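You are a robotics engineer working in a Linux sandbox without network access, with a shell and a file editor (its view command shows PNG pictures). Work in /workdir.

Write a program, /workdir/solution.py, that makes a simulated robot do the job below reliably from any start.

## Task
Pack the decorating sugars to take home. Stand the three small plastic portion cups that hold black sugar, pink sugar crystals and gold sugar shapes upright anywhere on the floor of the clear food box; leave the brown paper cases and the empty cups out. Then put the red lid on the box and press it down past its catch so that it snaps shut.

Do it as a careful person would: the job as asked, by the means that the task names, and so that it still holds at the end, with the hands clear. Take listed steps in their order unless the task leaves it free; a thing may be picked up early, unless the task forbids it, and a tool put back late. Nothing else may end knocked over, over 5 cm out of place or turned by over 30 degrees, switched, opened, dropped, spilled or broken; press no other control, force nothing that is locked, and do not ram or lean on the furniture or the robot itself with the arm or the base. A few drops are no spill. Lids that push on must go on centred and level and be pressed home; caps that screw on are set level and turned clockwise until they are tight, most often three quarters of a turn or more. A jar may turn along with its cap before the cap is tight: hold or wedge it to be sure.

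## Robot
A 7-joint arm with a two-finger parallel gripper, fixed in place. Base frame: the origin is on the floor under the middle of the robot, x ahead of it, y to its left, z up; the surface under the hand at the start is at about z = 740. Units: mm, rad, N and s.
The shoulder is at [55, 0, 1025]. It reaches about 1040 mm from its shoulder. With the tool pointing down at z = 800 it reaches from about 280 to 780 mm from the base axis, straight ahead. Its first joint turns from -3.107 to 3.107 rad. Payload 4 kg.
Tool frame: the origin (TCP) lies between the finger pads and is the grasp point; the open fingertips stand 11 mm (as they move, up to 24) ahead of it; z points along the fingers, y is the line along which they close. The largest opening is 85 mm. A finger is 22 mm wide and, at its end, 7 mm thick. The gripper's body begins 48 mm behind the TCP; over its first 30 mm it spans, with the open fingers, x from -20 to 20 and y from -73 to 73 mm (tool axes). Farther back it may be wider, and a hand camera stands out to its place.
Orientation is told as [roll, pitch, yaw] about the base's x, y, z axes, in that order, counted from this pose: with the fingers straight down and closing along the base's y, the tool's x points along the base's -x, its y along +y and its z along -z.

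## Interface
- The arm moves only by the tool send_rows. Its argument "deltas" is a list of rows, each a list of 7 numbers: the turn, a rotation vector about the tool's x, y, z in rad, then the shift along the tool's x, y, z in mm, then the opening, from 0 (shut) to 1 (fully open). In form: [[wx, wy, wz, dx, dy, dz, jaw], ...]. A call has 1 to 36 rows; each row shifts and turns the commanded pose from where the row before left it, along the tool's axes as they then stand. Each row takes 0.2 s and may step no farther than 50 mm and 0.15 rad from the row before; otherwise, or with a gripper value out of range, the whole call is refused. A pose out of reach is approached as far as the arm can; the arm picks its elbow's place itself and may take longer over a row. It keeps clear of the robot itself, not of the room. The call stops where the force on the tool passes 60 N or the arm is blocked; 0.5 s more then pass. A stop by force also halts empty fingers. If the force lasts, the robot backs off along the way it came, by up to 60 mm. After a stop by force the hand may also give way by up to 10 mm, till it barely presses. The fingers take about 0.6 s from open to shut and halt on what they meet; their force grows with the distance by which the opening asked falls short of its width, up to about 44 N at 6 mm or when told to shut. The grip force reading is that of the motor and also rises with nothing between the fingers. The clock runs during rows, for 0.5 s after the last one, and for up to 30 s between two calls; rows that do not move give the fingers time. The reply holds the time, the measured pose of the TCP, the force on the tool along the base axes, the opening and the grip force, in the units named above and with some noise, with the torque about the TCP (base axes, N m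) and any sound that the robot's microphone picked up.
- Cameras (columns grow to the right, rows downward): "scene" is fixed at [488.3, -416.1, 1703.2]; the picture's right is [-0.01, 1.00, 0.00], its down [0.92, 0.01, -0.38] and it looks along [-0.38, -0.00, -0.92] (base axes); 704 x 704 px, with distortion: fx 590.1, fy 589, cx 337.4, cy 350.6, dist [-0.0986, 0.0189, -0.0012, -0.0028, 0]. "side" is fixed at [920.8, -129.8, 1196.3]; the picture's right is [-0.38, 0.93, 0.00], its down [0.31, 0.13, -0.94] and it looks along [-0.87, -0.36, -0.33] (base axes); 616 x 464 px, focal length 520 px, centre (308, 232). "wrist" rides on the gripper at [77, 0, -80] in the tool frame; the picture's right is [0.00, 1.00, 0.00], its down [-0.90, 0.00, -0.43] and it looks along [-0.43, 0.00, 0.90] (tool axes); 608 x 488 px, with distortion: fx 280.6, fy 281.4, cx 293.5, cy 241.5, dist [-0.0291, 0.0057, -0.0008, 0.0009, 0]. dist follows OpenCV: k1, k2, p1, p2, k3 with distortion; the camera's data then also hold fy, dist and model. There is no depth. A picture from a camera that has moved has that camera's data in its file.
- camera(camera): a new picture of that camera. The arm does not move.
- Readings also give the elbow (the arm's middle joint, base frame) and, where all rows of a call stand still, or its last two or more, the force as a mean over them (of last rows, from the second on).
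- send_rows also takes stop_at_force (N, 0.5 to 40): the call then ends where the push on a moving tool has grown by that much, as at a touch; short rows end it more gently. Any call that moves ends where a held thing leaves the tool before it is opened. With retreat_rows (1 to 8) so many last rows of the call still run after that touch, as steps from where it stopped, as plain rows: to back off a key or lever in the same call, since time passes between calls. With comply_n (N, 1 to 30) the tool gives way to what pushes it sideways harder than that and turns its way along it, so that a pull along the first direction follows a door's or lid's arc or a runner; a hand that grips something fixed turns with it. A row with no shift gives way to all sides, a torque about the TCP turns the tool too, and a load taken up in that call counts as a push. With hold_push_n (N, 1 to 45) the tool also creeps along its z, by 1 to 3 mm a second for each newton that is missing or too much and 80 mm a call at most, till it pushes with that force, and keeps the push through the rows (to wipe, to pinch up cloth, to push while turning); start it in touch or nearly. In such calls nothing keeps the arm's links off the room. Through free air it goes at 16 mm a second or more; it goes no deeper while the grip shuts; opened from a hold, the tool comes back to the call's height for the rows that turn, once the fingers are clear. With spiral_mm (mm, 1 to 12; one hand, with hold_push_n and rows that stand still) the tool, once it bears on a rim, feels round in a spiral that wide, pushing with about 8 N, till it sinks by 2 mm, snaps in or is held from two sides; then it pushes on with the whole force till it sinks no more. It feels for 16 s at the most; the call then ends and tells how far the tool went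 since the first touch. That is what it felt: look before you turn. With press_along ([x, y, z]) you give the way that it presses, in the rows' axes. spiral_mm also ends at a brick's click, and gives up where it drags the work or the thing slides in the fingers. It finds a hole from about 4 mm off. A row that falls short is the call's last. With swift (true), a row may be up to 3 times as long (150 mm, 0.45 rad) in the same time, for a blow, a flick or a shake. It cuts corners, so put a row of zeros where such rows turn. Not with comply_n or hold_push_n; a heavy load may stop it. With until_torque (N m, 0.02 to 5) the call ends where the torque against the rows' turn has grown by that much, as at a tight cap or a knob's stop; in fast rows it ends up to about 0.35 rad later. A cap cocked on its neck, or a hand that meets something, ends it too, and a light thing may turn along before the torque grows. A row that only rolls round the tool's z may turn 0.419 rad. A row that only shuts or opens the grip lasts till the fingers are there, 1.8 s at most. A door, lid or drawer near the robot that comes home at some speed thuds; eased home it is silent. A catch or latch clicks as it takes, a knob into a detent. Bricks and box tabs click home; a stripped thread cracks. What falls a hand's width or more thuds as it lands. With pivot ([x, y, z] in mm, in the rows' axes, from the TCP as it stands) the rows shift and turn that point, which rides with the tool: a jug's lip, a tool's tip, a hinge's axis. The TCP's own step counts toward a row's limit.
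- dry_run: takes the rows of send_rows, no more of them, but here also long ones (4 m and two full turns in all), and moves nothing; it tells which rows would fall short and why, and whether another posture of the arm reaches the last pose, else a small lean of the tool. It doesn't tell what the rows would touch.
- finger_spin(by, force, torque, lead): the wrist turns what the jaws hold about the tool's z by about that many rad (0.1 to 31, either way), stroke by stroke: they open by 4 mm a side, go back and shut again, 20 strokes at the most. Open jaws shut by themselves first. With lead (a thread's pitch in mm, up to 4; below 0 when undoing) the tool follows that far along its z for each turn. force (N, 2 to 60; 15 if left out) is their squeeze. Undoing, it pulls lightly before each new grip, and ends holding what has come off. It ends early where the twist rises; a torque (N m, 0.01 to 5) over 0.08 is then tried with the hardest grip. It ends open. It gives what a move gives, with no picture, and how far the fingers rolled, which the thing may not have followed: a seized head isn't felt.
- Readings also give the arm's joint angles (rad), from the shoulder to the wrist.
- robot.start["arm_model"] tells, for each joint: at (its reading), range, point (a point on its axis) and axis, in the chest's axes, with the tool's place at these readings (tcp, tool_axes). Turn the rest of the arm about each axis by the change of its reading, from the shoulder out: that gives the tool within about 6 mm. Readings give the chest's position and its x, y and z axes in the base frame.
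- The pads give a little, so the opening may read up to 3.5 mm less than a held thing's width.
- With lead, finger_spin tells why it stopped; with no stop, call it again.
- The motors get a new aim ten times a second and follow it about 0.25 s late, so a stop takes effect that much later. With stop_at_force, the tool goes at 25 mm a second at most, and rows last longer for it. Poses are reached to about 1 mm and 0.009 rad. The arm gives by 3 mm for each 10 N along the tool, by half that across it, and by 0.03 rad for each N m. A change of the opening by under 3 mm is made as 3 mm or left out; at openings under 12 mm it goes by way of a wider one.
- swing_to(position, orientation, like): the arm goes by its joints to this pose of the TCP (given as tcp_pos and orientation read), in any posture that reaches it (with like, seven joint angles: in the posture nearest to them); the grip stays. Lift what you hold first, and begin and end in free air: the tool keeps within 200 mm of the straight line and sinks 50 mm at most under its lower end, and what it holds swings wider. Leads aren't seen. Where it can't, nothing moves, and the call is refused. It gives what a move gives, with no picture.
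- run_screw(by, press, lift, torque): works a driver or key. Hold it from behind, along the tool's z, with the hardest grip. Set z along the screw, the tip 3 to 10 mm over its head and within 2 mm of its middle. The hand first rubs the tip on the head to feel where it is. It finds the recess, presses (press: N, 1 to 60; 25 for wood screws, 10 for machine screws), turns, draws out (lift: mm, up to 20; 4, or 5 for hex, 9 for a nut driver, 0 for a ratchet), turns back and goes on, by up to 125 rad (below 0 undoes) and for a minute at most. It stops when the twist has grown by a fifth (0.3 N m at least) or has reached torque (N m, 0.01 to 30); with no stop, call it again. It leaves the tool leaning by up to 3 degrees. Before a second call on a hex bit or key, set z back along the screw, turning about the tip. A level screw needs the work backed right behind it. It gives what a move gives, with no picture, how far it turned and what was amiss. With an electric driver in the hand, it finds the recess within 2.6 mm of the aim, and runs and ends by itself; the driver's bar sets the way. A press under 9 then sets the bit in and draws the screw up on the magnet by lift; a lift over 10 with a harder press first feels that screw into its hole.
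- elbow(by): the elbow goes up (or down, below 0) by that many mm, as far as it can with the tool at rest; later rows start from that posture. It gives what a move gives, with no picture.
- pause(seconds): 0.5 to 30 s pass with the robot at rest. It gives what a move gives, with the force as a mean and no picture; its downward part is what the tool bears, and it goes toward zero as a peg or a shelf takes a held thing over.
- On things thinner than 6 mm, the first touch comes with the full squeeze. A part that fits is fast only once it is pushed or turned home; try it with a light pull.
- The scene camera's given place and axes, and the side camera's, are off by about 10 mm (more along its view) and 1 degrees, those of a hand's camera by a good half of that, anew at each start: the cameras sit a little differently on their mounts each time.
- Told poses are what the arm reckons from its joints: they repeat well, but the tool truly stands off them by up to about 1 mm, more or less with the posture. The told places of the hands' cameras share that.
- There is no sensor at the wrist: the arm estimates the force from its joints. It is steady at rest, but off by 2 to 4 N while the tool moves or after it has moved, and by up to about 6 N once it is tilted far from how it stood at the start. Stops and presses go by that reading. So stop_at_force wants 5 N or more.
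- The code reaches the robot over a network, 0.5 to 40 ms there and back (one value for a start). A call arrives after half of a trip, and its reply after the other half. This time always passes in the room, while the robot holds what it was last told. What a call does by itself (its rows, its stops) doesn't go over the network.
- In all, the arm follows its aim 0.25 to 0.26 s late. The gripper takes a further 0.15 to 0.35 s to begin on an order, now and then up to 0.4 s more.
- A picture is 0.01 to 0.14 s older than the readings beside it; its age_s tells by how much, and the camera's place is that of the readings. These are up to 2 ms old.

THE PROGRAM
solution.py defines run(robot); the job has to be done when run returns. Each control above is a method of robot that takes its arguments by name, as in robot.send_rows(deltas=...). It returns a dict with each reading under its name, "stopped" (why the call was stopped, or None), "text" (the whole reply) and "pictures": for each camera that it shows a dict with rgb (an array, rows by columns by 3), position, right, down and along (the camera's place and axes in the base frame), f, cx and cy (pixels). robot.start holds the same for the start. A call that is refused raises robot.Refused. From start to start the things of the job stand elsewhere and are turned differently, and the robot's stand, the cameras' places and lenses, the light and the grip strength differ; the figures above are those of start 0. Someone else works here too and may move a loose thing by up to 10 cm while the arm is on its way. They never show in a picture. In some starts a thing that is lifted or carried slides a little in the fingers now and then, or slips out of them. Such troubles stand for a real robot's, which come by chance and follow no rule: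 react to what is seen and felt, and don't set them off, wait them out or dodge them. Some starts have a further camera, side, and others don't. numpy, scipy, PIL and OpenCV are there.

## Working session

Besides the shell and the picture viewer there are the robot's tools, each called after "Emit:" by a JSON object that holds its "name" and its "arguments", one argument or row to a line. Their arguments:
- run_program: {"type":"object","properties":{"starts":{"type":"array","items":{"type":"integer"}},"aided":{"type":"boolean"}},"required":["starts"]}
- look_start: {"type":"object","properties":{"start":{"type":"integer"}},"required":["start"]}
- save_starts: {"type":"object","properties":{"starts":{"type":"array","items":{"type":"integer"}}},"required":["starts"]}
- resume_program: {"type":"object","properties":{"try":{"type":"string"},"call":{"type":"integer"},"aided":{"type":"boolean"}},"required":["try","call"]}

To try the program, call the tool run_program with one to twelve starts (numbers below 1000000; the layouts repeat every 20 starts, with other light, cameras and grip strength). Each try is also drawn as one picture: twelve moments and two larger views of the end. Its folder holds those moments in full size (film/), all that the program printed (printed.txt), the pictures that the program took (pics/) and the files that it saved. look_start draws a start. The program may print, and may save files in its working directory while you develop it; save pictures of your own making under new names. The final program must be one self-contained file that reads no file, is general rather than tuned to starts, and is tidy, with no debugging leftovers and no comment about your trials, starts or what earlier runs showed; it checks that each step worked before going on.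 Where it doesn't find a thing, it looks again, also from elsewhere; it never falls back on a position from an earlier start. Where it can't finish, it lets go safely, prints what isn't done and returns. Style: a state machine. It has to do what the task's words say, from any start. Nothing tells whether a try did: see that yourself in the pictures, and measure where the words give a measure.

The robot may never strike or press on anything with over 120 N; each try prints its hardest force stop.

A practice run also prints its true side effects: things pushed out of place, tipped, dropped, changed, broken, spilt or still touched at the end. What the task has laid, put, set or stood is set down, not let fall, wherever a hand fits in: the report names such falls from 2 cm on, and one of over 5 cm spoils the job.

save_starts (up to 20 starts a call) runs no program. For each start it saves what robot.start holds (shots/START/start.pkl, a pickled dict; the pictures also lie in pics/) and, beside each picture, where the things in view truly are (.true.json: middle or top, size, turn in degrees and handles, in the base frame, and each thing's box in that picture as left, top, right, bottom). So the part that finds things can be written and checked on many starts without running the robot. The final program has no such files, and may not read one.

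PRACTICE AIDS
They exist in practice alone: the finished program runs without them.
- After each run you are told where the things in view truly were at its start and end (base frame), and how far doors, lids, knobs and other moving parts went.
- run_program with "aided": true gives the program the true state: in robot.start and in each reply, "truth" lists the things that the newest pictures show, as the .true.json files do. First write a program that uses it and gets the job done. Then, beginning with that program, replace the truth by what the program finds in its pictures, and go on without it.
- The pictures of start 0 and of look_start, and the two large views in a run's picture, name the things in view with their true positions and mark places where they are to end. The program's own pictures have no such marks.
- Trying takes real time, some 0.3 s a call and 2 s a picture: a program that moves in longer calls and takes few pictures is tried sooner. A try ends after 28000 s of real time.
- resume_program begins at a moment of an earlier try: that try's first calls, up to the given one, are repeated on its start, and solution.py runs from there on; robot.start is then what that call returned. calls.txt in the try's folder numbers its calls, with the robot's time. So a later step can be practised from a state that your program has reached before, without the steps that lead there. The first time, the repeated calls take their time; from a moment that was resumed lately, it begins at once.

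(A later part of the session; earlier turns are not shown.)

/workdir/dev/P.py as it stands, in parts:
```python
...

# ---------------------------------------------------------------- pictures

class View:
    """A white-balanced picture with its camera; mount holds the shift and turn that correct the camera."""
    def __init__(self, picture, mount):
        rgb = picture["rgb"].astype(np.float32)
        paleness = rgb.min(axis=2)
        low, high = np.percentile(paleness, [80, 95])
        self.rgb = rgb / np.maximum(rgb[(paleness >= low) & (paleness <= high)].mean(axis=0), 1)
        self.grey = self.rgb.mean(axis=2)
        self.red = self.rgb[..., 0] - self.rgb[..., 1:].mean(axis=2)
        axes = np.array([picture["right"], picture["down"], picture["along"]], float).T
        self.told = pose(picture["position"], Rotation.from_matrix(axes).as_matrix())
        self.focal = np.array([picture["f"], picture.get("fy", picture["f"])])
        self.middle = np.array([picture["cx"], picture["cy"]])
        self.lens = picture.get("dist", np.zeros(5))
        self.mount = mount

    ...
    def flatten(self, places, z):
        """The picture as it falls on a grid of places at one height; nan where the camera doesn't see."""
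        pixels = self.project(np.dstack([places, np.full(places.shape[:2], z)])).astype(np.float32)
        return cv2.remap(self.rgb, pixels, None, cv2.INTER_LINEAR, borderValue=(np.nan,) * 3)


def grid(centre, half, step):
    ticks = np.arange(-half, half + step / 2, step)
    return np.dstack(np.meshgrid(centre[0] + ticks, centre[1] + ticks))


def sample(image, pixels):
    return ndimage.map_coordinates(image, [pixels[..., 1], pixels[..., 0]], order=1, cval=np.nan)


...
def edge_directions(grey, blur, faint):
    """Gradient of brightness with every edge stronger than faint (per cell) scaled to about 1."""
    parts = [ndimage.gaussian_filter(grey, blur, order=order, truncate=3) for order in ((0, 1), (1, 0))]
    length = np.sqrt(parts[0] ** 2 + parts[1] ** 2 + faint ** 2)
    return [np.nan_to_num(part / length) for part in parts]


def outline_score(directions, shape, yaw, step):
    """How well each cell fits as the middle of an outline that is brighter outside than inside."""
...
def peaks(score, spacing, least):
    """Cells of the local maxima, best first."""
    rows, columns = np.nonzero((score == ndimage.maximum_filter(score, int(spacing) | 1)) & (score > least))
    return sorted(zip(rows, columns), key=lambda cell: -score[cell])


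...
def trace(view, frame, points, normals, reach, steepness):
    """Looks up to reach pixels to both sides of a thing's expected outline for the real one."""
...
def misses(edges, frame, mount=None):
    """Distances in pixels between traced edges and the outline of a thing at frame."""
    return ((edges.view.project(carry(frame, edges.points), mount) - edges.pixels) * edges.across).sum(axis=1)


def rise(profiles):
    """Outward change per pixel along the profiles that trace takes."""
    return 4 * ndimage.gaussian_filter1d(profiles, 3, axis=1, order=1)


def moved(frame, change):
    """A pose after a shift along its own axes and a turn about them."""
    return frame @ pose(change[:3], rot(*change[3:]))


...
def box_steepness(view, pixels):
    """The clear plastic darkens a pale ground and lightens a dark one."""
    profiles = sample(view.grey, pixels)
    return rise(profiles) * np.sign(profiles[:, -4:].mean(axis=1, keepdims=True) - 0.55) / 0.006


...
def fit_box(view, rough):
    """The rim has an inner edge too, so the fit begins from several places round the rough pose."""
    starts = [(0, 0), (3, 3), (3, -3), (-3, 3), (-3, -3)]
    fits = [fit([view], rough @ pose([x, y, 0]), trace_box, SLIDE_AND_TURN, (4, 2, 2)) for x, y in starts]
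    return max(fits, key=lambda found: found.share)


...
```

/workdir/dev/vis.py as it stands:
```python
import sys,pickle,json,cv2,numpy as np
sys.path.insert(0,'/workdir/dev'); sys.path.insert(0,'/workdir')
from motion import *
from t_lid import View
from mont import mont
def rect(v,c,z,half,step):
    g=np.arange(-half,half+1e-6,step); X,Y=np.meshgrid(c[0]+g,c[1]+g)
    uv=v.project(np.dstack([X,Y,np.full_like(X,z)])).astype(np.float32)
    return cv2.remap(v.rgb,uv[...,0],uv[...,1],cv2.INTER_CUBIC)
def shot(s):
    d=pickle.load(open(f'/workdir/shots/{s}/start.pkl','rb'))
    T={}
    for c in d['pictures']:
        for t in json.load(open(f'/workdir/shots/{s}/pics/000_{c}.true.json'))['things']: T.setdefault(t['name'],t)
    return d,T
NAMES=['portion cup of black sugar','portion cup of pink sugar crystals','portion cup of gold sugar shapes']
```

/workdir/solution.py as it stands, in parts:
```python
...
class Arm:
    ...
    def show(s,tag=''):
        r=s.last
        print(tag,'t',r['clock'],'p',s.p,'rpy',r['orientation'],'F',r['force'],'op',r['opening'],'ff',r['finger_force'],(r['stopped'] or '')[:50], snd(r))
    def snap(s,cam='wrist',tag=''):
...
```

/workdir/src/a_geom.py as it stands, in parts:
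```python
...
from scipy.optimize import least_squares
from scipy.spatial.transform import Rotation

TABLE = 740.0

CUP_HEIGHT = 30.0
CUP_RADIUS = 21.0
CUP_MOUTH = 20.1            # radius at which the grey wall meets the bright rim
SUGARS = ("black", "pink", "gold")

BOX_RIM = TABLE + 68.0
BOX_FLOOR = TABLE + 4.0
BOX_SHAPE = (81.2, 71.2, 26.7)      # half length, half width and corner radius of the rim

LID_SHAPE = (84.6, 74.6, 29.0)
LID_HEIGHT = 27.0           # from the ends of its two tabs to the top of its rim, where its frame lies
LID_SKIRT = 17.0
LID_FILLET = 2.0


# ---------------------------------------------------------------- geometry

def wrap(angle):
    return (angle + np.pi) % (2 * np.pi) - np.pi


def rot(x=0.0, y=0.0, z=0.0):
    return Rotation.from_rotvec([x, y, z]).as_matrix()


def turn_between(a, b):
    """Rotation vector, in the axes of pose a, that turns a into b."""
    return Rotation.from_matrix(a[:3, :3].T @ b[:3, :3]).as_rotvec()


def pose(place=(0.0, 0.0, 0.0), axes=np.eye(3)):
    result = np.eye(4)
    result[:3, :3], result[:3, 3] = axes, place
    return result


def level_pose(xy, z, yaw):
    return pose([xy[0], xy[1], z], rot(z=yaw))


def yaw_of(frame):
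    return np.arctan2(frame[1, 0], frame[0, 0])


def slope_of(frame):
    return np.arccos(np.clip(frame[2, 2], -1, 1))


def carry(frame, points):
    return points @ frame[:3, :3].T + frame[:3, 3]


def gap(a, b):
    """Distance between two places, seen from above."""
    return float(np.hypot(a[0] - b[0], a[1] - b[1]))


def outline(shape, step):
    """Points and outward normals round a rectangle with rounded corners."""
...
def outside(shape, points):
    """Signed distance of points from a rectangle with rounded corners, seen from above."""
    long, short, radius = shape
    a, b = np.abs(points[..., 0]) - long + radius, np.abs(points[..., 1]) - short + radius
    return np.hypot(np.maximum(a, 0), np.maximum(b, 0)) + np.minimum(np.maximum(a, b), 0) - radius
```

```bash
cd /workdir && python3 - <<'EOF'
s=open('src/b_view.py').read()
s=s.replace('''        self.grey = self.rgb.mean(axis=2)
''','''        self.washed_out = np.mean(paleness > 235) > 0.2
        self.grey = self.rgb.mean(axis=2)
''')
open('src/b_view.py','w').write(s)
EOF
cat > src/c_things.py <<'EOF'
# ---------------------------------------------------------------- the lid

def trace_lid(view, frame, reach):
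    """The lid's silhouette is the shoulder of its rim, or the foot of its skirt on sides that face the camera."""
    points, normals = outline(LID_SHAPE, 3.0)
    sight = carry(np.linalg.inv(frame), view.camera()[:3, 3]) - points
    lean = np.arctan2(-(sight * normals).sum(axis=1), sight[:, 2])[:, None]
    shoulder = points + LID_FILLET * ((np.cos(lean) - 1) * normals + (np.sin(lean) - 1) * UP)
    skirt_shows = lean[:, 0] < 0
    tab_shows = skirt_shows & (np.abs(points[:, 1]) < 40)
    points = np.where(skirt_shows[:, None], points - LID_SKIRT * UP, shoulder)
    return trace(view, frame, points[~tab_shows], normals[~tab_shows], reach,
                 lambda view, pixels: -rise(sample(view.red, pixels)) / 0.03)


def red_mask(rgb):
    red, green, blue = np.moveaxis(np.nan_to_num(rgb), -1, 0)
    return (red > 0.25) & (green < 0.55 * red) & (blue < 0.55 * red) & (green - blue < 0.25 * (red - blue))


def spot_lid(view, centre, half, z=LID_ON_TABLE):
    """Rough pose of the largest red patch, taken as a level lid; a list, empty if there is none."""
    step = 3.0
    places = grid(centre, half, step)
    labels, _ = ndimage.label(ndimage.binary_opening(red_mask(view.flatten(places, z - 4)), iterations=2))
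    areas = np.bincount(labels.ravel(), minlength=2)[1:] * step ** 2
    if areas.max() < 5000:
        return []
    middle, (first, second), degrees = cv2.minAreaRect(places[labels == areas.argmax() + 1].astype(np.float32))
    return [level_pose(middle, z, np.radians(degrees) + (first < second) * np.pi / 2)]


def same_end(frame, other):
    """The pose of a box or lid, turned by half a turn if that brings it nearer to the other pose."""
    return frame if frame[:3, 0] @ other[:3, 0] > 0 else frame @ HALF_TURN


def correct_hand_camera(sightings):
    """Mount of the hand camera, and the lid's pose, that agree best with fits of the lid in several views."""
    edges = [sighting.edges for sighting in sightings]
    frame, mount = sightings[0].frame, np.zeros(6)
    for _ in range(3):
        def unpack(values, start=frame):
            return moved(start, np.r_[values[:2], 0, 0, 0, values[2]] * UNITS), values[3:] * UNITS

        def errors(values):
            return np.concatenate([misses(e, *unpack(values)) for e in edges] + [values[3:] / MOUNT_SPREAD])

        frame, mount = unpack(least_squares(errors, np.r_[0, 0, 0, mount / UNITS], loss="soft_l1", f_scale=0.5).x)
        for e in edges:
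            e.view.mount = mount
        edges = [trace_lid(e.view, frame, 3) for e in edges]
    return mount, frame, min(share_on(e, frame) for e in edges)


def correct_fixed_camera(sightings, frames):
    """Mount of a fixed camera from fits of things in one of its views and the poses that these really have."""
    def errors(values):
        return np.concatenate([misses(sighting.edges, frame, values * UNITS)
                               for sighting, frame in zip(sightings, frames)] + [values / MOUNT_SPREAD])

    return least_squares(errors, np.zeros(6), loss="soft_l1", f_scale=0.5).x * UNITS


# ---------------------------------------------------------------- the box

def box_steepness(view, pixels):
    """The clear plastic darkens a pale ground and lightens a dark one."""
    profiles = sample(view.grey, pixels)
    return rise(profiles) * np.sign(profiles[:, -4:].mean(axis=1, keepdims=True) - 0.55) / 0.006


def trace_box(view, frame, reach):
    return trace(view, frame, *outline(BOX_SHAPE, 3.0), reach, box_steepness)


def fit_box(view, rough):
    """The rim has an inner edge too, so the fit begins from several places round the rough pose."""
    starts = [(0, 0), (3, 3), (3, -3), (-3, 3), (-3, -3)]
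    fits = [fit(view, rough @ pose([x, y, 0]), trace_box, SLIDE_AND_TURN, (4, 2, 2)) for x, y in starts]
    return max(fits, key=lambda found: found.share)


def spot_box(view, centre, half):
    """Rough poses of the best outlines of the box's size that have something pale inside."""
    step = 3.0
    fine = grid(centre, half, step / 2)
    places, rgb = fine[::2, ::2], cv2.GaussianBlur(view.flatten(fine, BOX_RIM), (3, 3), 0)[::2, ::2]
    grey = rgb.mean(axis=2)
    coloured = np.ptp(rgb, axis=2) > 0.2
    usable = ~ndimage.binary_dilation(coloured | (np.abs(grey - 0.55) < 0.08))
    sign = np.sign(np.nan_to_num(grey) - 0.55) * usable
    directions = [part * sign for part in edge_directions(grey, 0.7, 0.008)]
    pale = cv2.blur(((grey > 0.55) & ~coloured).astype(np.float32), (int(110 / step),) * 2)
    yaws = np.radians(np.arange(0, 180, 3))
    scores = np.array([outline_score(directions, BOX_SHAPE, yaw, step) for yaw in yaws])
    cells = peaks(scores.max(axis=0) * np.clip(pale / 0.4, 0, 1), 200 / step, 0.42)
    return [level_pose(places[cell], BOX_RIM, yaws[scores[:, cell[0], cell[1]].argmax()]) for cell in cells[:3]]


# ---------------------------------------------------------------- the cups

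def trace_cup(view, frame, reach):
    return trace(view, frame, *outline(MOUTH_SHAPE, 2.0), reach,
                 lambda view, pixels: rise(sample(view.grey, pixels)) / 0.01)


def sugar_mask(rgb, sugar):
    red, green, blue = np.moveaxis(np.nan_to_num(rgb, nan=1.0), -1, 0)
    if sugar == "black":
        return np.maximum(red, green) < 0.35
    if sugar == "pink":
        return (blue - green > 0.03) & (red - green > 0.04) & (green > 0.6 * red)
    return (blue < 0.72 * red) & (green - blue > 0.4 * (red - blue)) & (green < 0.92 * red) & (red > 0.25)


def spot_cups(view, centre, half, sugar, floor=TABLE):
    """Rough poses of the pale, cup-sized rims over a floor that have this sugar on their bottom, best first."""
    step = 1.0 if half < 200 else 1.5
    places = grid(centre, half, step)
    grey = view.flatten(places, floor + CUP_HEIGHT).mean(axis=2)
    rings = outline_score(edge_directions(grey, 0.9 / step, 0.008 * step), MOUTH_SHAPE, 0, step)
    bottom, circle = grid((0, 0), 12, 1.5), outline((CUP_RADIUS,) * 3, 4.0)[0][None, :, :2]
    disc = np.hypot(bottom[..., 0], bottom[..., 1]) <= 12
    found = []
    for cell in peaks(rings, 25 / step, 0.5):
        filled = sugar_mask(view.flatten(places[cell] + bottom, floor + 6)[disc], sugar).mean()
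        rim = view.flatten(places[cell] + circle, floor + CUP_HEIGHT)[0]
        pale = np.mean((rim.min(axis=1) > 0.55) & (np.ptp(rim, axis=1) < 0.17))
        found.append((rings[cell] * min(1, filled / 0.5) * min(1, pale / 0.7), places[cell]))
    found.sort(key=lambda entry: -entry[0])
    return [level_pose(xy, floor + CUP_HEIGHT, 0) for score, xy in found[:3] if score > 0.55]


def measure_cup(view, centre, half, sugar, floor=TABLE):
    """Pose of the rim of the upright cup with this sugar in a close view, or None."""
    for rough in spot_cups(view, centre, half, sugar, floor):
        found = fit(view, rough, trace_cup, SLIDE, (3, 2))
        if found.share > 0.5:
            return found.frame
    return None


def clutter_near(view, centre):
    """Places round a cup that the fingers must shun (paper cases, the lid), and others that they had better."""
    places = grid(centre, 70, 2.0)
    rgb = np.nan_to_num(view.flatten(places, TABLE + CUP_HEIGHT), nan=1.0)
    coloured = rgb.min(axis=2) < 0.62 * rgb.max(axis=2)
    warm = coloured & (rgb[..., 0] > rgb[..., 1]) & (rgb[..., 0] > rgb[..., 2])
    beyond = np.hypot(*(places - centre[:2]).transpose(2, 0, 1)) > CUP_RADIUS
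    return [places[ndimage.binary_opening(mask, np.ones((3, 3))) & beyond]
            for mask in (warm, coloured | (rgb.max(axis=2) < 0.3))]


EOF
python3 - <<'EOF'
s=open('/workdir/src/b_view.py').read()
i=s.index("def moved(")
s=s[:i]+'''def share_on(edges, frame):
    return (np.abs(misses(edges, frame)) < 0.9).sum() / edges.tried


def moved(frame, change):
    """A pose after a shift along its own axes and a turn about them."""
    return frame @ pose(change[:3], rot(*change[3:]))


SLIDE, SLIDE_AND_TURN, FREE = [0, 1], [0, 1, 5], [0, 1, 2, 3, 4, 5]
UNITS = np.array([1, 1, 1, 0.01, 0.01, 0.01])
MOUNT_SPREAD = np.array([10, 10, 10, 2, 2, 2])
Fit = namedtuple("Fit", "frame share edges")


def fit(view, frame, tracer, freedoms, reaches):
    """Moves a pose until a thing's outline lies on the edges in a view; share tells how much of it does."""
    for reach in reaches:
        edges = tracer(view, frame, reach)
        if len(edges.points) < 12:
            return Fit(frame, 0.0, edges)

        def candidate(values, start=frame):
            return moved(start, np.eye(6)[:, freedoms] @ values * UNITS)

        def errors(values):
            return np.r_[misses(edges, candidate(values)), 0.02 * values]

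        frame = candidate(least_squares(errors, np.zeros(len(freedoms)), loss="cauchy", f_scale=reach / 6).x)
    return Fit(frame, share_on(edges, frame), edges)


'''
open('/workdir/src/b_view.py','w').write(s)
s=open('/workdir/src/a_geom.py').read()
i=s.index("TABLE = 740.0"); j=s.index("# ------")
s=s[:i]+'''TABLE = 740.0
UP = np.array([0.0, 0.0, 1.0])
HALF_TURN = np.diag([-1.0, -1.0, 1.0, 1.0])

# Shapes are half length, half width and corner radius. A thing's frame lies in the middle of its top.
SUGARS = ("black", "pink", "gold")
CUP_HEIGHT = 30.0
CUP_RADIUS = 21.5
MOUTH_SHAPE = (20.1, 20.1, 20.1)    # where a cup's grey wall meets its bright rim

BOX_SHAPE = (81.2, 71.2, 26.7)
BOX_RIM = TABLE + 68.0
BOX_FLOOR = TABLE + 4.0
BOX_FLANGE = 6.0
BOX_TAPER = 10.0 / 64.0

LID_SHAPE = (84.6, 74.6, 29.0)
LID_ON_TABLE = TABLE + 27.0         # it stands on the tabs at its two ends
LID_ON_BOX = BOX_RIM + 8.0
LID_SKIRT = 17.0
LID_FILLET = 2.0
LID_RIM_WIDTH = 12.0
LID_RECESS = 4.0                    # how far its plate lies under its rim


'''+s[j:]
s=s.replace("from scipy.spatial.transform import Rotation","from scipy.spatial.distance import cdist\nfrom scipy.spatial.transform import Rotation")
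s=s.replace('''def yaw_of(frame):''','''def place_of(frame):
    return frame[:3, 3]


def raised(frame, by):
    return pose(by * UP) @ frame


def yaw_of(frame):''')
s=s.replace('''def gap(a, b):
    """Distance between two places, seen from above."""
    return float(np.hypot(a[0] - b[0], a[1] - b[1]))''','''def gap(a, b):
    """Distance between two poses, seen from above."""
    return float(np.hypot(*(a[:2, 3] - b[:2, 3])))''')
open('/workdir/src/a_geom.py','w').write(s)
EOF
cat > src/d_arm.py <<'EOF'
# ---------------------------------------------------------------- the arm

SHOULDER = np.array([60.0, 0.0, 1025.0])
WRIST_TO_TCP = 310.0
FINGERS_DOWN = np.diag([-1.0, 1.0, -1.0])
HAND_CAMERA = np.array([77.0, 0.0, -80.0])
FINGERTIP = 24.0            # ahead of the TCP, with the fingers nearly shut
OPEN = 85.0
ROW_TIME = 0.2


class Stopped(Exception):
    """A move ended early."""


class GiveUp(Exception):
    """The job can't be finished."""


def azimuth(place):
    return np.arctan2(place[1] - SHOULDER[1], place[0] - SHOULDER[0])


def hand_pose(place, heading, tilt=0.0):
    """Tool pose with the camera on the heading's side; with tilt the fingers point that way too."""
    return pose(place, rot(z=heading + np.pi) @ rot(y=tilt) @ FINGERS_DOWN)


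def polar(tool):
    """Azimuth, radius and height of the tool about the shoulder, the twist of the last joint, and the lean."""
    place, axes = place_of(tool), tool[:3, :3] @ FINGERS_DOWN
    yaw = np.arctan2(axes[1, 0] - axes[0, 1], axes[0, 0] + axes[1, 1])
    lean = Rotation.from_matrix(rot(z=-yaw) @ axes).as_rotvec()[:2]
    twist = wrap(yaw - azimuth(place) - np.pi)
    return np.array([azimuth(place), np.hypot(*(place - SHOULDER)[:2]), place[2], twist, *lean])


def from_polar(values):
    angle, radius, z, twist, *lean = values
    place = [SHOULDER[0] + radius * np.cos(angle), SHOULDER[1] + radius * np.sin(angle), z]
    return pose(place, rot(z=angle + np.pi + twist) @ rot(*lean) @ FINGERS_DOWN)


def reachable(*tools):
    for tool in tools:
        wrist = place_of(tool) - WRIST_TO_TCP * tool[:3, 2] - SHOULDER
        _, radius, _, twist, *_ = polar(tool)
        if not (262 < np.linalg.norm(wrist) < 718 and np.hypot(*wrist[:2]) > 150 and radius > 170
                and abs(twist) < 2.65):
            return False
    return True


class Arm:
    def __init__(self, robot):
        self.robot = robot
        self.jaw = OPEN
        self.read(robot.start)

    def read(self, reply):
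        self.reply = reply
        self.tool = pose(reply["tcp_pos"], Rotation.from_euler("xyz", reply["orientation"]).as_matrix() @ FINGERS_DOWN)

    def send(self, poses, rest, feel):
        """Runs through poses, one a row. With feel it stops at a touch of that force and tells whether it did."""
        rows, before = [], self.tool
        for after in poses:
            shift = before[:3, :3].T @ (place_of(after) - place_of(before))
            rows.append([*turn_between(before, after), *shift, self.jaw / OPEN])
            before = after
        rows += [[0, 0, 0, 0, 0, 0, self.jaw / OPEN]] * rest
        options = {"stop_at_force": feel} if feel else {}
        for first in range(0, len(rows), 36):
            self.read(self.robot.send_rows(deltas=np.array(rows[first:first + 36], float).tolist(), **options))
            reason = self.reply["stopped"]
            if reason and feel and "force" in reason:
                return True
            if reason:
                raise Stopped(reason)
        return False

    def glide(self, *goals, speed=80.0, spin=0.3, rest=1, feel=None):
        """Straight lines from goal to goal."""
        poses, before = [], self.tool
        for goal in goals:
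            shift, turn = place_of(goal) - place_of(before), turn_between(before, goal)
            count = int(max(np.linalg.norm(shift) / speed, np.linalg.norm(turn) / spin) / ROW_TIME) + 1
            poses += [pose(place_of(before) + part * shift, before[:3, :3] @ rot(*(part * turn)))
                      for part in np.arange(1, count + 1) / count]
            before = goal
        return self.send(poses, rest, feel)

    def settle(self, goal, tolerance=0.8):
        """Repeats a short move until the tool stands at the goal."""
        for _ in range(3):
            off = np.linalg.norm(place_of(goal) - place_of(self.tool))
            if max(off, 100 * np.linalg.norm(turn_between(self.tool, goal))) < tolerance:
                return
            self.glide(goal)
        if np.linalg.norm(place_of(goal) - place_of(self.tool)) > 3:
            raise Stopped("the arm fell short of its goal")

    def swing(self, goal, speed=220.0, spin=0.7):
        """A long move round the shoulder that eases in and out and keeps the last joint within its range."""
        start, end = polar(self.tool), polar(goal)
        joint = self.reply["joint angles"][6]
        start[3] = joint + wrap(start[3] - joint)
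        change = end - start
        length = np.linalg.norm([change[0] * max(start[1], end[1]), change[1], change[2]])
        angle = np.linalg.norm([change[0] + change[3], change[4], change[5]])
        count = int(max(length / speed, angle / spin) / ROW_TIME) + 1
        legs = count // 33 + 1
        ticks = np.arange(1, -(-count // legs) + 3)
        parts = np.cumsum(np.minimum(np.minimum(ticks, ticks[::-1]), 3))
        for leg in range(legs):
            self.send([from_polar(start + (leg + part) / legs * change) for part in parts / parts[-1]], 1, None)

    def rise_to(self, z, **options):
        if self.tool[2, 3] < z - 2:
            self.glide(raised(self.tool, z - self.tool[2, 3]), **options)

    def grip(self, width):
        self.jaw = width
        self.send([], 2, None)
        return self.reply["opening"]


EOF
cat > src/e_plan.py <<'EOF'
# ---------------------------------------------------------------- where the hand goes

CUP_APPROACH, CUP_NEAR, CUP_HOLD, CUP_RELEASE = 52.0, 44.0, 40.4, 48.0      # openings of the fingers
CUP_GRIP_HEIGHT = CUP_HEIGHT + 3.0
CARRY_HEIGHT = BOX_RIM + 62.0
SLOTS = np.array([[-10.0, 25.0], [-10.0, -25.0], [38.0, 0.0]])              # for the cups, in the box's frame

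LID_APPROACH = 24.0
LID_PINCH = LID_RIM_WIDTH / 2 - LID_SHAPE[0]
HOOK_TILT = 0.21


def viewpoint(xy, height, twist=0.0, aside=0.0):
    """Tool pose that shows a place to the hand camera from about that height, or None."""
    for change in (0, 0.4, -0.4, 0.8, -0.8, 1.3, -1.3, 1.9, -1.9):
        for tilt in (0.25, 0.12, 0.0, 0.4, 0.55):
            tool = hand_pose([xy[0], xy[1], TABLE + 20], azimuth(xy) + twist + change, tilt)
            sight = tool[:3, :3] @ [-np.sin(0.25), 0, np.cos(0.25)]
            tool = pose(-sight * (height - TABLE - 20)) @ tool @ pose([0, aside, 0] - HAND_CAMERA)
            if reachable(tool):
                return tool
    return None


def hand_points(opening):
    """Points on the outside of the fingers, their links, the palm and the camera, in the tool's frame."""
    tip = np.interp(opening, [25, 42, 55, 85], [24, 22.3, 20, 11])
    up = np.array([0, 10, 19, 24, 33, 42, 51, 60, 70])
    out = np.interp(up, [19, 24, 51], [8, 17, 31]) + opening / 2
    wide = np.interp(up, [19, 24, 51], [11, 14, 20])
    points = [np.c_[across * wide, side * out, tip - up] for across in (-1, -0.5, 0, 0.5, 1) for side in (-1, 1)]
    points += [[[x, side * opening / 2, tip - up] for x in (-11, 0, 11) for side in (-1, 1) for up in (0, 10)]]
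    points += [[[x, y, -65] for x in (60, 95) for y in (-45, 0, 45)]]
    return np.vstack(points)


def room_beside(points, places, top):
    """Least distance from each set of points to posts that stand at the places and end at a height."""
    if len(places) == 0:
        return np.full(points.shape[:-2], np.inf)
    sideways = cdist(points.reshape(-1, 3)[:, :2], places).min(axis=1).reshape(points.shape[:-1])
    return np.where(points[..., 2] > top + 3, np.inf, sideways).min(axis=-1)


def room_outside_box(points, box):
    local = carry(np.linalg.inv(box), points)
    return np.maximum(outside(BOX_SHAPE, local), local[..., 2]).min(axis=-1)


def room_inside_box(local):
    """Least distance of each set of points, given in the box's frame, from its walls."""
    sideways = -outside(BOX_SHAPE, local) - BOX_FLANGE + BOX_TAPER * np.minimum(local[..., 2], 0)
    return np.maximum(sideways, local[..., 2]).min(axis=-1)


def plan_grasp(cup, other_cups, clutter, box):
    """Score and tool pose of the grasp that leaves the fingers most room and leans the hand least."""
    place, top = place_of(cup) + (CUP_GRIP_HEIGHT - CUP_HEIGHT) * UP, TABLE + CUP_HEIGHT
    hand = hand_points(CUP_APPROACH)
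    best = (-np.inf, None)
    for twist in np.radians(np.arange(-100, 101, 5)):
        for tilt in np.arange(0, 0.56, 0.05):
            tool = hand_pose(place, azimuth(place) + twist, tilt)
            if reachable(tool, raised(tool, CARRY_HEIGHT - place[2])):
                points = carry(tool, hand)
                room = min(room_beside(points, other_cups, top) - CUP_RADIUS, room_beside(points, clutter[0], top),
                           room_beside(points, clutter[1], top) + 4, room_outside_box(points, box), 10)
                best = max(best, (room - 8 * tilt - 0.3 * abs(twist), tool), key=lambda option: option[0])
                break
    return best


def plan_release(tilt, box, packed):
    """Tool pose, in the box's frame, that stands a cup clear of the walls and the packed cups, or None."""
    spots = grid((0, 0), 46, 2.0).reshape(-1, 2)
    spots = np.c_[spots, np.full(len(spots), BOX_FLOOR + CUP_GRIP_HEIGHT - BOX_RIM)]
    cups = np.array([cup[:2, 3] for cup in packed]).reshape(-1, 2)
    cup_room = np.minimum(room_inside_box(spots[:, None] - CUP_GRIP_HEIGHT * UP) - 17,
                          room_beside(spots[:, None], cups, 0) - 2 * CUP_RADIUS)
    spots, cup_room = spots[cup_room > 0], cup_room[cup_room > 0]
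    free = [slot for slot in SLOTS if all(np.hypot(*(slot - cup)) > 25 for cup in cups)]
    astray = np.hypot(*(spots[:, :2] - (free or SLOTS)[0]).T)
    options = []
    for heading in np.radians(np.arange(0, 360, 15)):
        points = carry(hand_pose([0, 0, 0], heading, tilt), hand_points(CUP_RELEASE)) + spots[:, None]
        room = np.minimum.reduce([cup_room, room_inside_box(points),
                                  room_beside(points, cups, BOX_FLOOR + CUP_HEIGHT - BOX_RIM) - CUP_RADIUS])
        scores = np.where(room > 0.5, np.minimum(room, 6) - 0.2 * astray, -np.inf)
        for index in np.argsort(-scores)[:30]:
            local = hand_pose(spots[index], heading, tilt)
            tool = box @ local
            if np.isfinite(scores[index]) and reachable(tool, raised(tool, CARRY_HEIGHT - tool[2, 3])):
                options.append((scores[index] - 0.3 * abs(polar(tool)[3]), local))
                break
    return max(options, key=lambda option: option[0])[1] if options else None


def hook_pose(box, beyond, above, tilt):
    """Pose of the lid, far end down by tilt, with that end so far beyond and above its seat on the box."""
    hinge = np.array([LID_SHAPE[0] - 2, 0, BOX_RIM - LID_ON_BOX])
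    return box @ pose([hinge[0] + beyond, 0, above], rot(y=tilt)) @ pose(-hinge)


def staging_pose(box):
    """Pose of the held lid that covers only the box's far half, so that the hand camera sees both."""
    return hook_pose(box, 85, 42, 0)


def plan_pinch(lid, box):
    """The lid and the box, each with the end first that suits the arm, and the tool's pose in the lid's frame."""
    options = []
    for lid_end in (lid, lid @ HALF_TURN):
        for heading in (np.pi / 2, -np.pi / 2):
            pinch = hand_pose([LID_PINCH, 0, FINGERTIP - LID_RECESS], heading)
            pick = lid_end @ pinch
            room = room_outside_box(carry(pick, hand_points(LID_APPROACH)), box)
            for box_end in (box, box @ HALF_TURN):
                path = [staging_pose(box_end), hook_pose(box_end, 20, 25, HOOK_TILT), hook_pose(box_end, -10, 0, 0)]
                tools = [pick, raised(pick, 100)] + [frame @ pinch for frame in path]
                twists = np.array([polar(tool)[3] for tool in tools])
                if reachable(*tools):
                    turn = abs(twists[0] - twists[2] + polar(pick)[0] - polar(tools[2])[0])
                    cost = turn + np.abs(twists).max() + max(0, 8 - room)
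                    options.append((cost, lid_end, box_end, pinch))
    return min(options, key=lambda option: option[0])[1:] if options else None


EOF
cat > src/f_job.py <<'EOF'
# ---------------------------------------------------------------- the job

HIGH, CLOSE, VERY_CLOSE = TABLE + 410.0, TABLE + 280.0, TABLE + 215.0       # heights of the hand camera
ROOM = np.array([300.0, 0.0])
TRIES = {"calibrate": 4, "find_box": 12, "find_cups": 10, "pick_cup": 10, "pinch_lid": 12, "seat_lid": 8,
         "press_lid": 4, "recover": 14}


class Job:
    """A state machine: each state is a method that returns the next one, or None at the end."""

    def __init__(self, robot):
        self.robot, self.arm = robot, Arm(robot)
        self.mounts = {camera: np.zeros(6) for camera in robot.start["pictures"]}
        self.fixed = [camera for camera in self.mounts if camera != "wrist"]
        self.calibrated = False
        self.box = self.lid = None
        self.box_is_faint = False   # the hand camera is too bright to see the box
        self.cups = {}              # sugar: last known pose of the cups on the table
        self.packed = {}            # sugar: pose in the box's frame
        self.sugar = self.grasp = self.release = None
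        self.lid_in_hand = None     # the lid's pose in the tool's frame
        self.holding = None
        self.shut = False

    def run(self):
        state, visits = self.calibrate, {}
        while state:
            name = state.__name__
            visits[name] = visits.get(name, 0) + 1
            if visits[name] > TRIES.get(name, 30):
                raise GiveUp(f"{name.replace('_', ' ')} failed too often")
            print(f"{self.arm.reply['clock']:6.1f} s  {name}")
            try:
                state = state()
            except (Stopped, self.robot.Refused) as trouble:
                print("          stopped:", str(trouble)[:90])
                state = self.recover

    # ---- looking

    def picture(self, camera="wrist"):
        return View(self.robot.camera(camera=camera)["pictures"][camera], self.mounts[camera])

    def travel(self, tool):
        """Goes to a pose in free air, making height before the way there and losing it after."""
        arm = self.arm
        if gap(tool, arm.tool) > 60:
            arm.rise_to(CARRY_HEIGHT, speed=150)
        arm.swing(tool)

    def look(self, xy, height, twist=0.0, aside=0.0):
        """A view of a place with the hand camera, or None if the arm can't get there."""
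        tool = viewpoint(xy, height, twist, aside)
        if tool is None:
            return None
        self.arm.jaw = OPEN
        self.travel(tool)
        return self.picture()

    def leads(self, spot, last_seen):
        """Places where a thing may be: where it was, where the fixed cameras show it, then all over the table."""
        if last_seen is not None:
            yield last_seen[:2, 3]
        for camera in self.fixed:
            for rough in spot(self.picture(camera), ROOM, 900):
                yield rough[:2, 3]
        known = [frame for frame in (self.box, self.lid) if frame is not None]
        middle = azimuth(place_of(known[0])) if known else 0.0
        for turn in (0, 0.6, -0.6, 1.2, -1.2, 1.8, -1.8):
            for radius in (400, 700):
                if abs(middle + turn) < 2.4:
                    yield from_polar([middle + turn, radius, 0, 0, 0, 0])[:2, 3]

    def search(self, spot, last_seen):
        """Yields rough poses of a thing that the hand camera sees from high above, where nothing is in its way."""
        for xy in self.leads(spot, last_seen):
            self.arm.rise_to(min(HIGH - 100, self.arm.tool[2, 3] + 60), speed=150)
            view = self.look(xy, HIGH)
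            if view is not None:
                yield from spot(view, xy, 300)[:2]

    def measure_box(self, view, near, half):
        """Takes the box's pose from a view, if it shows there, and tells whether it did."""
        for rough in spot_box(view, near[:2, 3], half)[:1]:
            found = fit_box(view, rough)
            print("          box", np.round(place_of(found.frame), 1), round(np.degrees(yaw_of(found.frame)), 1), round(found.share, 2))
            if found.share > 0.65:
                self.box = same_end(found.frame, near)
                return True
        return False

    def count_packed(self, view):
        found = {sugar: measure_cup(view, self.box[:2, 3], 85, sugar, BOX_FLOOR) for sugar in SUGARS}
        local = {sugar: np.linalg.inv(self.box) @ cup for sugar, cup in found.items() if cup is not None}
        self.packed = {sugar: cup for sugar, cup in local.items() if outside(BOX_SHAPE, place_of(cup)) < -20}
        print("          packed", {s: np.round(c[:2, 3], 1).tolist() for s, c in self.packed.items()})

    # ---- states

    def calibrate(self):
        """Corrects the hand camera's mount from views of the lid."""
        self.mounts["wrist"] = np.zeros(6)
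        self.arm.rise_to(HIGH - 80, speed=150)
        for rough in self.search(spot_lid, self.lid):
            self.lid, sightings = rough, []
            for height, twist, aside in ((HIGH, 0, 0), (CLOSE - 30, 1.5, 50), (CLOSE - 30, 0, -50),
                                         (CLOSE - 30, -1.5, 50)):
                view = self.look(rough[:2, 3], height, twist, aside)
                for seen in spot_lid(view, rough[:2, 3], 240) if view else []:
                    sightings.append(fit(view, same_end(seen, rough), trace_lid, SLIDE_AND_TURN, (12, 6)))
            if len(sightings) < 3:
                continue
            mount, self.lid, share = correct_hand_camera(sightings)
            print("          mount", np.round(mount / UNITS, 2), np.round(place_of(self.lid), 1), round(np.degrees(yaw_of(self.lid)), 1), round(share, 2))
            if share < 0.6:
                return self.calibrate
            self.mounts["wrist"], self.calibrated = mount, True
            return self.find_box
        raise GiveUp("the lid wasn't found")

    def find_box(self):
        """Measures the box and sees which cups stand in it."""
        first = self.box is None
        known = [] if first else [self.box]
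        for rough in (frame for source in (known, self.search(spot_box, self.box)) for frame in source):
            view = self.look(rough[:2, 3], CLOSE)
            if view and self.measure_box(view, rough if first else same_end(rough, self.box), 210):
                break
        else:
            raise GiveUp("the box wasn't found")
        if first and self.box[:2, 0] @ (self.box[:2, 3] - SHOULDER[:2]) < 0:
            self.box = self.box @ HALF_TURN
        self.count_packed(view)
        return self.pinch_lid if len(self.packed) == len(SUGARS) else self.find_cups

    def find_cups(self):
        """Looks closely at the next cup and its neighbours and chooses the one with most room to grasp."""
        wanted = [sugar for sugar in SUGARS if sugar not in self.packed]
        self.cups = {sugar: cup for sugar, cup in self.cups.items() if sugar in wanted}
        known = list(self.cups.values())[:1]
        sought = next(iter(self.cups), wanted[0])

        def spot(view, centre, half):
            return spot_cups(view, centre, half, sought)

        for rough in (frame for source in (known, self.search(spot, self.cups.get(sought))) for frame in source):
            if outside(BOX_SHAPE, place_of(np.linalg.inv(self.box) @ rough)) < 0:
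                continue
            view = self.look(rough[:2, 3], VERY_CLOSE)
            seen = {sugar: measure_cup(view, rough[:2, 3], 170, sugar) for sugar in wanted} if view else {}
            if seen.get(sought) is not None:
                break
        else:
            raise GiveUp(f"the cup of {sought} sugar wasn't found standing upright")
        self.cups.update({sugar: cup for sugar, cup in seen.items() if cup is not None})
        plans = []
        for sugar, cup in seen.items():
            if cup is not None and (gap(cup, rough) < 100 or sugar == sought):
                others = [other[:2, 3] for name, other in self.cups.items() if name != sugar]
                plans.append((*plan_grasp(cup, others, clutter_near(view, place_of(cup)), self.box), sugar))
        score, self.grasp, self.sugar = max(plans, key=lambda plan: plan[0])
        if self.grasp is None:
            raise GiveUp(f"the cup of {sought} sugar is out of reach")
        print("          grasp", self.sugar, round(score, 1), np.round(polar(self.grasp), 2))
        self.release = plan_release(slope_of(self.grasp @ pose(axes=FINGERS_DOWN)), self.box, self.packed.values())
        if self.release is None:
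            raise GiveUp(f"the cup of {self.sugar} sugar has no place in the box that the hand reaches")
        print("          release", np.round(place_of(self.release), 1), np.round(polar(self.box @ self.release), 2))
        return self.pick_cup

    def pick_cup(self):
        arm, cup = self.arm, self.cups[self.sugar]
        arm.jaw = CUP_APPROACH
        arm.swing(raised(self.grasp, 50))
        now = measure_cup(self.picture(), cup[:2, 3], 45, self.sugar)
        print("          again", None if now is None else np.round(place_of(now) - place_of(cup), 1))
        if now is None or gap(now, cup) > 4:
            return self.find_cups
        grasp = pose(place_of(now) - place_of(cup)) @ self.grasp
        arm.glide(raised(grasp, 25))
        arm.glide(grasp, speed=50)
        arm.settle(grasp)
        arm.grip(CUP_NEAR)
        self.holding = "cup"
        print("          grip", arm.grip(CUP_HOLD), arm.reply["finger_force"])
        arm.glide(raised(grasp, 8), speed=25, rest=0)
        arm.rise_to(CARRY_HEIGHT, speed=80)
        self.picture()
        return self.carry_cup

    def carry_cup(self):
        arm = self.arm
        goal = self.box @ self.release
        arm.swing(raised(goal, CARRY_HEIGHT - goal[2, 3]), speed=150, spin=0.55)
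        view = self.picture()
        found = fit_box(view, self.box)
        print("          hover", np.round(place_of(found.frame) - place_of(self.box), 1), round(found.share, 2), arm.reply["opening"], arm.reply["finger_force"])
        return self.stand_cup

    def stand_cup(self):
        arm = self.arm
        goal = self.box @ self.release
        arm.glide(raised(goal, 35))
        arm.glide(raised(goal, 6), speed=50)
        arm.glide(goal, speed=20)
        arm.grip(CUP_RELEASE)
        self.holding = None
        arm.glide(raised(goal, 30), speed=50, rest=0)
        arm.rise_to(CARRY_HEIGHT)
        return self.find_box

    def pinch_lid(self):
        arm = self.arm
        known = [self.lid]
        for rough in (frame for source in (known, self.search(spot_lid, self.lid)) for frame in source):
            view = self.look(rough[:2, 3], CLOSE)
            fits = [fit(view, seen, trace_lid, SLIDE_AND_TURN, (12, 6, 2))
                    for seen in (spot_lid(view, rough[:2, 3], 240) if view else [])]
            if fits and fits[0].share > 0.7:
                self.lid = fits[0].frame
                break
        else:
            raise GiveUp("the lid wasn't found")
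        plan = plan_pinch(self.lid, self.box)
        if plan is None:
            raise GiveUp("the lid is out of reach")
        self.lid, box, pinch = plan
        if box[:3, 0] @ self.box[:3, 0] < 0:
            self.box, self.packed = box, {sugar: HALF_TURN @ cup for sugar, cup in self.packed.items()}
        arm.jaw = LID_APPROACH
        arm.swing(raised(self.lid @ pinch, 90))
        now = fit(self.picture(), self.lid, trace_lid, SLIDE_AND_TURN, (6, 2))
        print("          again", np.round(place_of(now.frame) - place_of(self.lid), 1), round(now.share, 2))
        if now.share < 0.4:
            return self.pinch_lid
        self.lid = now.frame
        tool = self.lid @ pinch
        arm.glide(raised(tool, 10))
        arm.settle(raised(tool, 10))
        arm.glide(raised(tool, -5), speed=10, feel=5)
        print("          touch", np.round(place_of(arm.tool) - place_of(tool), 1))
        arm.glide(raised(arm.tool, -1.5), rest=0)
        self.holding = "lid"
        if abs(arm.grip(0) - LID_RIM_WIDTH) > 3:
            return self.recover
        self.lid_in_hand = np.linalg.inv(arm.tool) @ self.lid
        return self.carry_lid

    def carry_lid(self):
        arm = self.arm
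        goal = staging_pose(self.box) @ np.linalg.inv(self.lid_in_hand)
        arm.rise_to(goal[2, 3], speed=50)
        arm.swing(goal, speed=100, spin=0.35)
        return self.seat_lid

    def seat_lid(self):
        arm = self.arm
        view = self.picture()
        held = fit(view, arm.tool @ self.lid_in_hand, trace_lid, FREE, (12, 6, 2))
        change = np.linalg.inv(arm.tool @ self.lid_in_hand) @ held.frame
        print("          held", np.round(place_of(change), 1), np.round(np.degrees(turn_between(np.eye(4), change)), 2), round(held.share, 2))
        found = fit_box(view, self.box)
        print("          box", np.round(place_of(np.linalg.inv(self.box) @ found.frame), 1), round(np.degrees(yaw_of(np.linalg.inv(self.box) @ found.frame)), 2), round(found.share, 2))
        self.lid_in_hand = np.linalg.inv(arm.tool) @ held.frame
        if found.share > 0.3:
            self.box = found.frame

        def tool(beyond, above, tilt):
            return hook_pose(self.box, beyond, above, tilt) @ np.linalg.inv(self.lid_in_hand)

        arm.glide(tool(20, 28, HOOK_TILT))
        arm.glide(tool(20, 3, HOOK_TILT), tool(6, 3, HOOK_TILT), speed=35)
        arm.glide(tool(-1, 3, HOOK_TILT), speed=20)
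        levelling = [tool(-7 + 6 * part, 3, part * HOOK_TILT) for part in np.linspace(1, 0, 14)[1:]]
        touched = arm.glide(*levelling, tool(-7, -3, 0), speed=20, feel=6)
        self.lid = arm.tool @ self.lid_in_hand
        print("          seat", touched, np.round(place_of(self.lid), 1), round(np.degrees(slope_of(self.lid)), 1))
        if self.lid[2, 3] > LID_ON_BOX + 3:
            raise GiveUp("not seated")
        arm.grip(LID_APPROACH)
        self.holding = None
        arm.rise_to(CARRY_HEIGHT + 10)
        return self.press_lid

    def press_lid(self):
        arm = self.arm
        view = self.look(self.lid[:2, 3], CLOSE + 30, polar(arm.tool)[3])
        found = fit(view, self.lid, trace_lid, FREE, (8, 4, 2))
        print("          lid", np.round(place_of(found.frame), 1), round(np.degrees(slope_of(found.frame)), 1), round(found.share, 2))
        self.lid = found.frame
        arm.jaw = 0
        tool = from_polar([*polar(self.lid)[:2], LID_ON_BOX - LID_RECESS + FINGERTIP, polar(arm.tool)[3], 0, 0])
        arm.swing(raised(tool, 20))
        arm.glide(raised(tool, -6), speed=12, feel=5)
        print("          touch", round(arm.tool[2, 3] - tool[2, 3], 1))
        rest = arm.reply["force"][2]
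        for _ in range(24):
            arm.glide(raised(arm.tool, -1.5), rest=2)
            if "snap" in str(arm.reply.get("heard")):
                self.shut = True
                break
            if arm.reply["force"][2] > 52:
                break
        print("          pressed", self.shut, arm.reply["force"][2], round(arm.tool[2, 3] - tool[2, 3], 1))
        arm.rise_to(CARRY_HEIGHT + 20)
        view = self.look(self.lid[:2, 3], CLOSE + 30, polar(arm.tool)[3])
        found = fit(view, self.lid, trace_lid, FREE, (8, 4, 2))
        print("          lid", np.round(place_of(found.frame), 1), round(np.degrees(slope_of(found.frame)), 1), round(found.share, 2))
        return None

    def recover(self):
        arm = self.arm
        if self.holding == "lid" and arm.reply["opening"] > 5:
            raise GiveUp("stopped with the lid in hand")
        self.holding = None
        arm.rise_to(CARRY_HEIGHT + 10)
        return self.find_box if self.calibrated else self.calibrate


def run(robot):
    job = Job(robot)
    try:
        job.run()
    except GiveUp as reason:
        print("Not done:", reason)
EOF
cat > build.sh <<'EOF'
#!/bin/sh
cd /workdir && cat src/a_geom.py src/b_view.py src/c_things.py src/d_arm.py src/e_plan.py src/f_job.py > solution.py && cp solution.py dev/P.py && python3 -c "import solution"
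EOF
chmod +x build.sh && ./build.sh && cat > dev/t_plan.py <<'EOF'
import sys,time; sys.path.insert(0,'dev')
from vis import shot,NAMES,np
import P
for s in range(20):
    d,T=shot(s); b=T['take-home box']; box=P.level_pose(b['centre'],808,np.radians(b['yaw']))
    if box[:2,0]@(box[:2,3]-P.SHOULDER[:2])<0: box=box@P.HALF_TURN
    pk=T[NAMES[1]]; ly=np.radians(pk['yaw']); lid=P.level_pose(np.array(pk['centre'])+P.rot(z=ly-np.pi/2)@[-345,217,0],767,ly)
    cups={n:P.level_pose(T[N]['centre'],770,0) for n,N in zip(P.SUGARS,NAMES)}
    cases=[(np.array(pk['centre'])+P.rot(z=ly-np.pi/2)@o)[:2]+43*P.outline((1,1,1),.05)[0][:,:2] for o in ([-101,-20,0],[-63,60,0])]
    cl=np.vstack(cases); packed=[]; o=''; t0=time.time()
    while cups:
        pl=[(*P.plan_grasp(c,[x[:2,3] for m,x in cups.items() if m!=n],[cl,cl],box),n) for n,c in cups.items()]
        sc,g,n=max(pl,key=lambda p:p[0]); vp=P.viewpoint(cups[n][:2,3],P.VERY_CLOSE) is not None, P.viewpoint(cups[n][:2,3],P.HIGH) is not None; del cups[n]
        pp=P.polar(g); r=P.plan_release(pp[5],box,packed)
        if r is None: o+=' NONE'; break
        pts=P.carry(r,P.hand_points(48)); cc=np.array([c[:2,3] for c in packed]).reshape(-1,2)
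        o+=' | %s %.0f tw%4.0f ti%2.0f -> %s tw%4.0f rm %.0f %.0f %s'%(n[0],sc,np.degrees(pp[3]),np.degrees(pp[5]),r[:2,3].astype(int),np.degrees(P.polar(box@r)[3]),P.room_inside_box(pts),min(30,P.room_beside(pts,cc,-34)-21.5),'' if all(vp) else vp); packed.append(r)
    pp=P.plan_pinch(lid,box)
    print(s,o,'lid',pp and (round(P.polar(pp[0]@pp[2])[3],1),round(P.polar(pp[1]@pp[2])[3],1)),'%.1f'%(time.time()-t0))
EOF
python3 dev/t_plan.py
```

```text
0  | b 10 tw   0 ti 3 -> [-10  26] tw -52 rm 9 30  | p 6 tw -50 ti26 -> [-10 -26] tw -48 rm 8 30  | g 8 tw   0 ti14 -> [38  0] tw  37 rm 9 15  lid (np.float64(0.3), np.float64(-0.8)) 0.7
1  | g 10 tw   0 ti 0 -> [-10  24] tw  29 rm 7 30  | p 10 tw  50 ti 0 -> [  2 -24] tw  38 rm 7 11  | b 10 tw   0 ti 0 -> [42  2] tw -36 rm 6 8  lid (np.float64(-0.4), np.float64(1.0)) 0.5
2  | b 10 tw   0 ti 0 -> [-10  24] tw -29 rm 7 30  | p 10 tw   0 ti 0 -> [-10 -26] tw -37 rm 10 24  | g 10 tw   0 ti 0 -> [38  0] tw  43 rm 9 16  lid (np.float64(-0.7), np.float64(-0.5)) 0.5
3  | g 10 tw   0 ti 0 -> [-10  24] tw -18 rm 7 30  | p 10 tw  50 ti 0 -> [-10 -26] tw -28 rm 10 24  | b 10 tw   0 ti 0 -> [38  0] tw  52 rm 9 16  lid (np.float64(-0.4), np.float64(-0.3)) 0.6
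4  | g 9 tw  -0 ti 9 -> [-10  26] tw -64 rm 8 30  | p -2 tw  35 ti23 -> [-10 -26] tw -59 rm 8 30  | b 8 tw   0 ti17 -> [38  0] tw  26 rm 9 15  lid (np.float64(0.4), np.float64(-1.0)) 0.7
5  | g 7 tw   0 ti20 -> [-10  26] tw  83 rm 9 30  | p 5 tw  50 ti20 -> [-10 -24] tw -88 rm 9 28  | b 9 tw   0 ti 9 -> [38  0] tw  -2 rm 9 16  lid (np.float64(-0.7), np.float64(1.5)) 0.7
6  | p 10 tw  85 ti 0 -> [-10  24] tw   1 rm 7 30  | b 10 tw   0 ti 0 -> [-10 -26] tw  19 rm 10 24  | g 10 tw   0 ti 0 -> [38  0] tw -64 rm 9 16  lid (np.float64(-0.4), np.float64(0.6)) 0.5
7  | b 10 tw   0 ti 0 -> [-10  24] tw -70 rm 7 30  | p 10 tw   0 ti 3 -> [-10 -26] tw -63 rm 6 18  | g 8 tw   0 ti14 -> [38  0] tw   7 rm 9 15  lid (np.float64(-0.3), np.float64(-1.4)) 0.7
8  | p 10 tw  80 ti 0 -> [-10  24] tw -70 rm 7 30  | b 10 tw   0 ti 0 -> [-10 -26] tw -76 rm 10 24  | g 10 tw   0 ti 0 -> [38  0] tw   8 rm 9 16  lid (np.float64(-0.5), np.float64(-1.4)) 0.5
9  | p 10 tw  85 ti 0 -> [-10  24] tw  39 rm 7 30  | b 10 tw   0 ti 0 -> [-10 -26] tw  62 rm 10 24  | g 10 tw   0 ti 0 -> [38  0] tw -28 rm 9 16  lid (np.float64(-0.8), np.float64(0.9)) 0.5
10  | g 10 tw   0 ti 0 -> [-10  26] tw   6 rm 10 30  | p 10 tw  50 ti 0 -> [-10 -26] tw   7 rm 10 26  | b 10 tw   0 ti 0 -> [38  0] tw -76 rm 9 16  lid (np.float64(-0.7), np.float64(-0.1)) 0.5
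11  | g 8 tw   0 ti17 -> [-10  26] tw  66 rm 9 30  | b 5 tw  30 ti 9 -> [-10 -24] tw  72 rm 9 22  | p 8 tw  -5 ti14 -> [38  0] tw -19 rm 9 15  lid (np.float64(-0.6), np.float64(1.1)) 0.7
12  | b 10 tw   0 ti 0 -> [-10  24] tw -32 rm 7 30  | g 10 tw   0 ti 0 -> [-10 -26] tw -43 rm 10 24  | p 8 tw   0 ti17 -> [38  0] tw  41 rm 9 15  lid (np.float64(0.3), np.float64(-0.7)) 0.6
13  | g 10 tw   0 ti 0 -> [-10  24] tw  49 rm 7 30  | p 10 tw  50 ti 0 -> [-10 -26] tw  71 rm 10 24  | b 10 tw   0 ti 0 -> [38  0] tw -20 rm 9 16  lid (np.float64(-0.7), np.float64(1.1)) 0.5
14  | p 10 tw  85 ti 0 -> [-10  24] tw  18 rm 7 30  | b 10 tw   0 ti 0 -> [ -2 -24] tw  25 rm 7 12  | g 10 tw   0 ti 0 -> [40  2] tw -47 rm 7 10  lid (np.float64(-0.4), np.float64(0.8)) 0.5
15  | g 8 tw   0 ti17 -> [-10  26] tw  23 rm 9 30  | b 4 tw  45 ti11 -> [-10 -26] tw  25 rm 7 23  | p 8 tw  -0 ti11 -> [38  0] tw -61 rm 9 15  lid (np.float64(-0.2), np.float64(0.3)) 0.7
16  | b 10 tw   0 ti 0 -> [-10  24] tw -44 rm 7 30  | p 6 tw -60 ti23 -> [-10 -26] tw -53 rm 8 29  | g 8 tw   0 ti11 -> [38  0] tw  30 rm 9 15  lid (np.float64(0.1), np.float64(-0.9)) 0.6
17  | b 10 tw   0 ti 0 -> [-10  26] tw  -0 rm 10 30  | p 10 tw   0 ti 3 -> [-10 -26] tw  -0 rm 9 25  | g 8 tw   0 ti11 -> [38  0] tw -83 rm 9 15  lid (np.float64(-0.4), np.float64(0.2)) 0.7
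18  | p 10 tw  45 ti 0 -> [ 2 14] tw  57 rm 6 30  | b 10 tw   0 ti 0 -> [  2 -34] tw -83 rm 11 23  | g 10 tw   0 ti 3 -> [44 -4] tw   1 rm 4 10  lid (np.float64(-0.5), np.float64(1.6)) 0.5
19  | b 10 tw   0 ti 0 -> [-10  24] tw  50 rm 7 30  | p 8 tw -10 ti14 -> [-10 -26] tw  71 rm 6 20  | g 7 tw   0 ti20 -> [38  0] tw -20 rm 9 16  lid (np.float64(-0.7), np.float64(1.1)) 0.6
```

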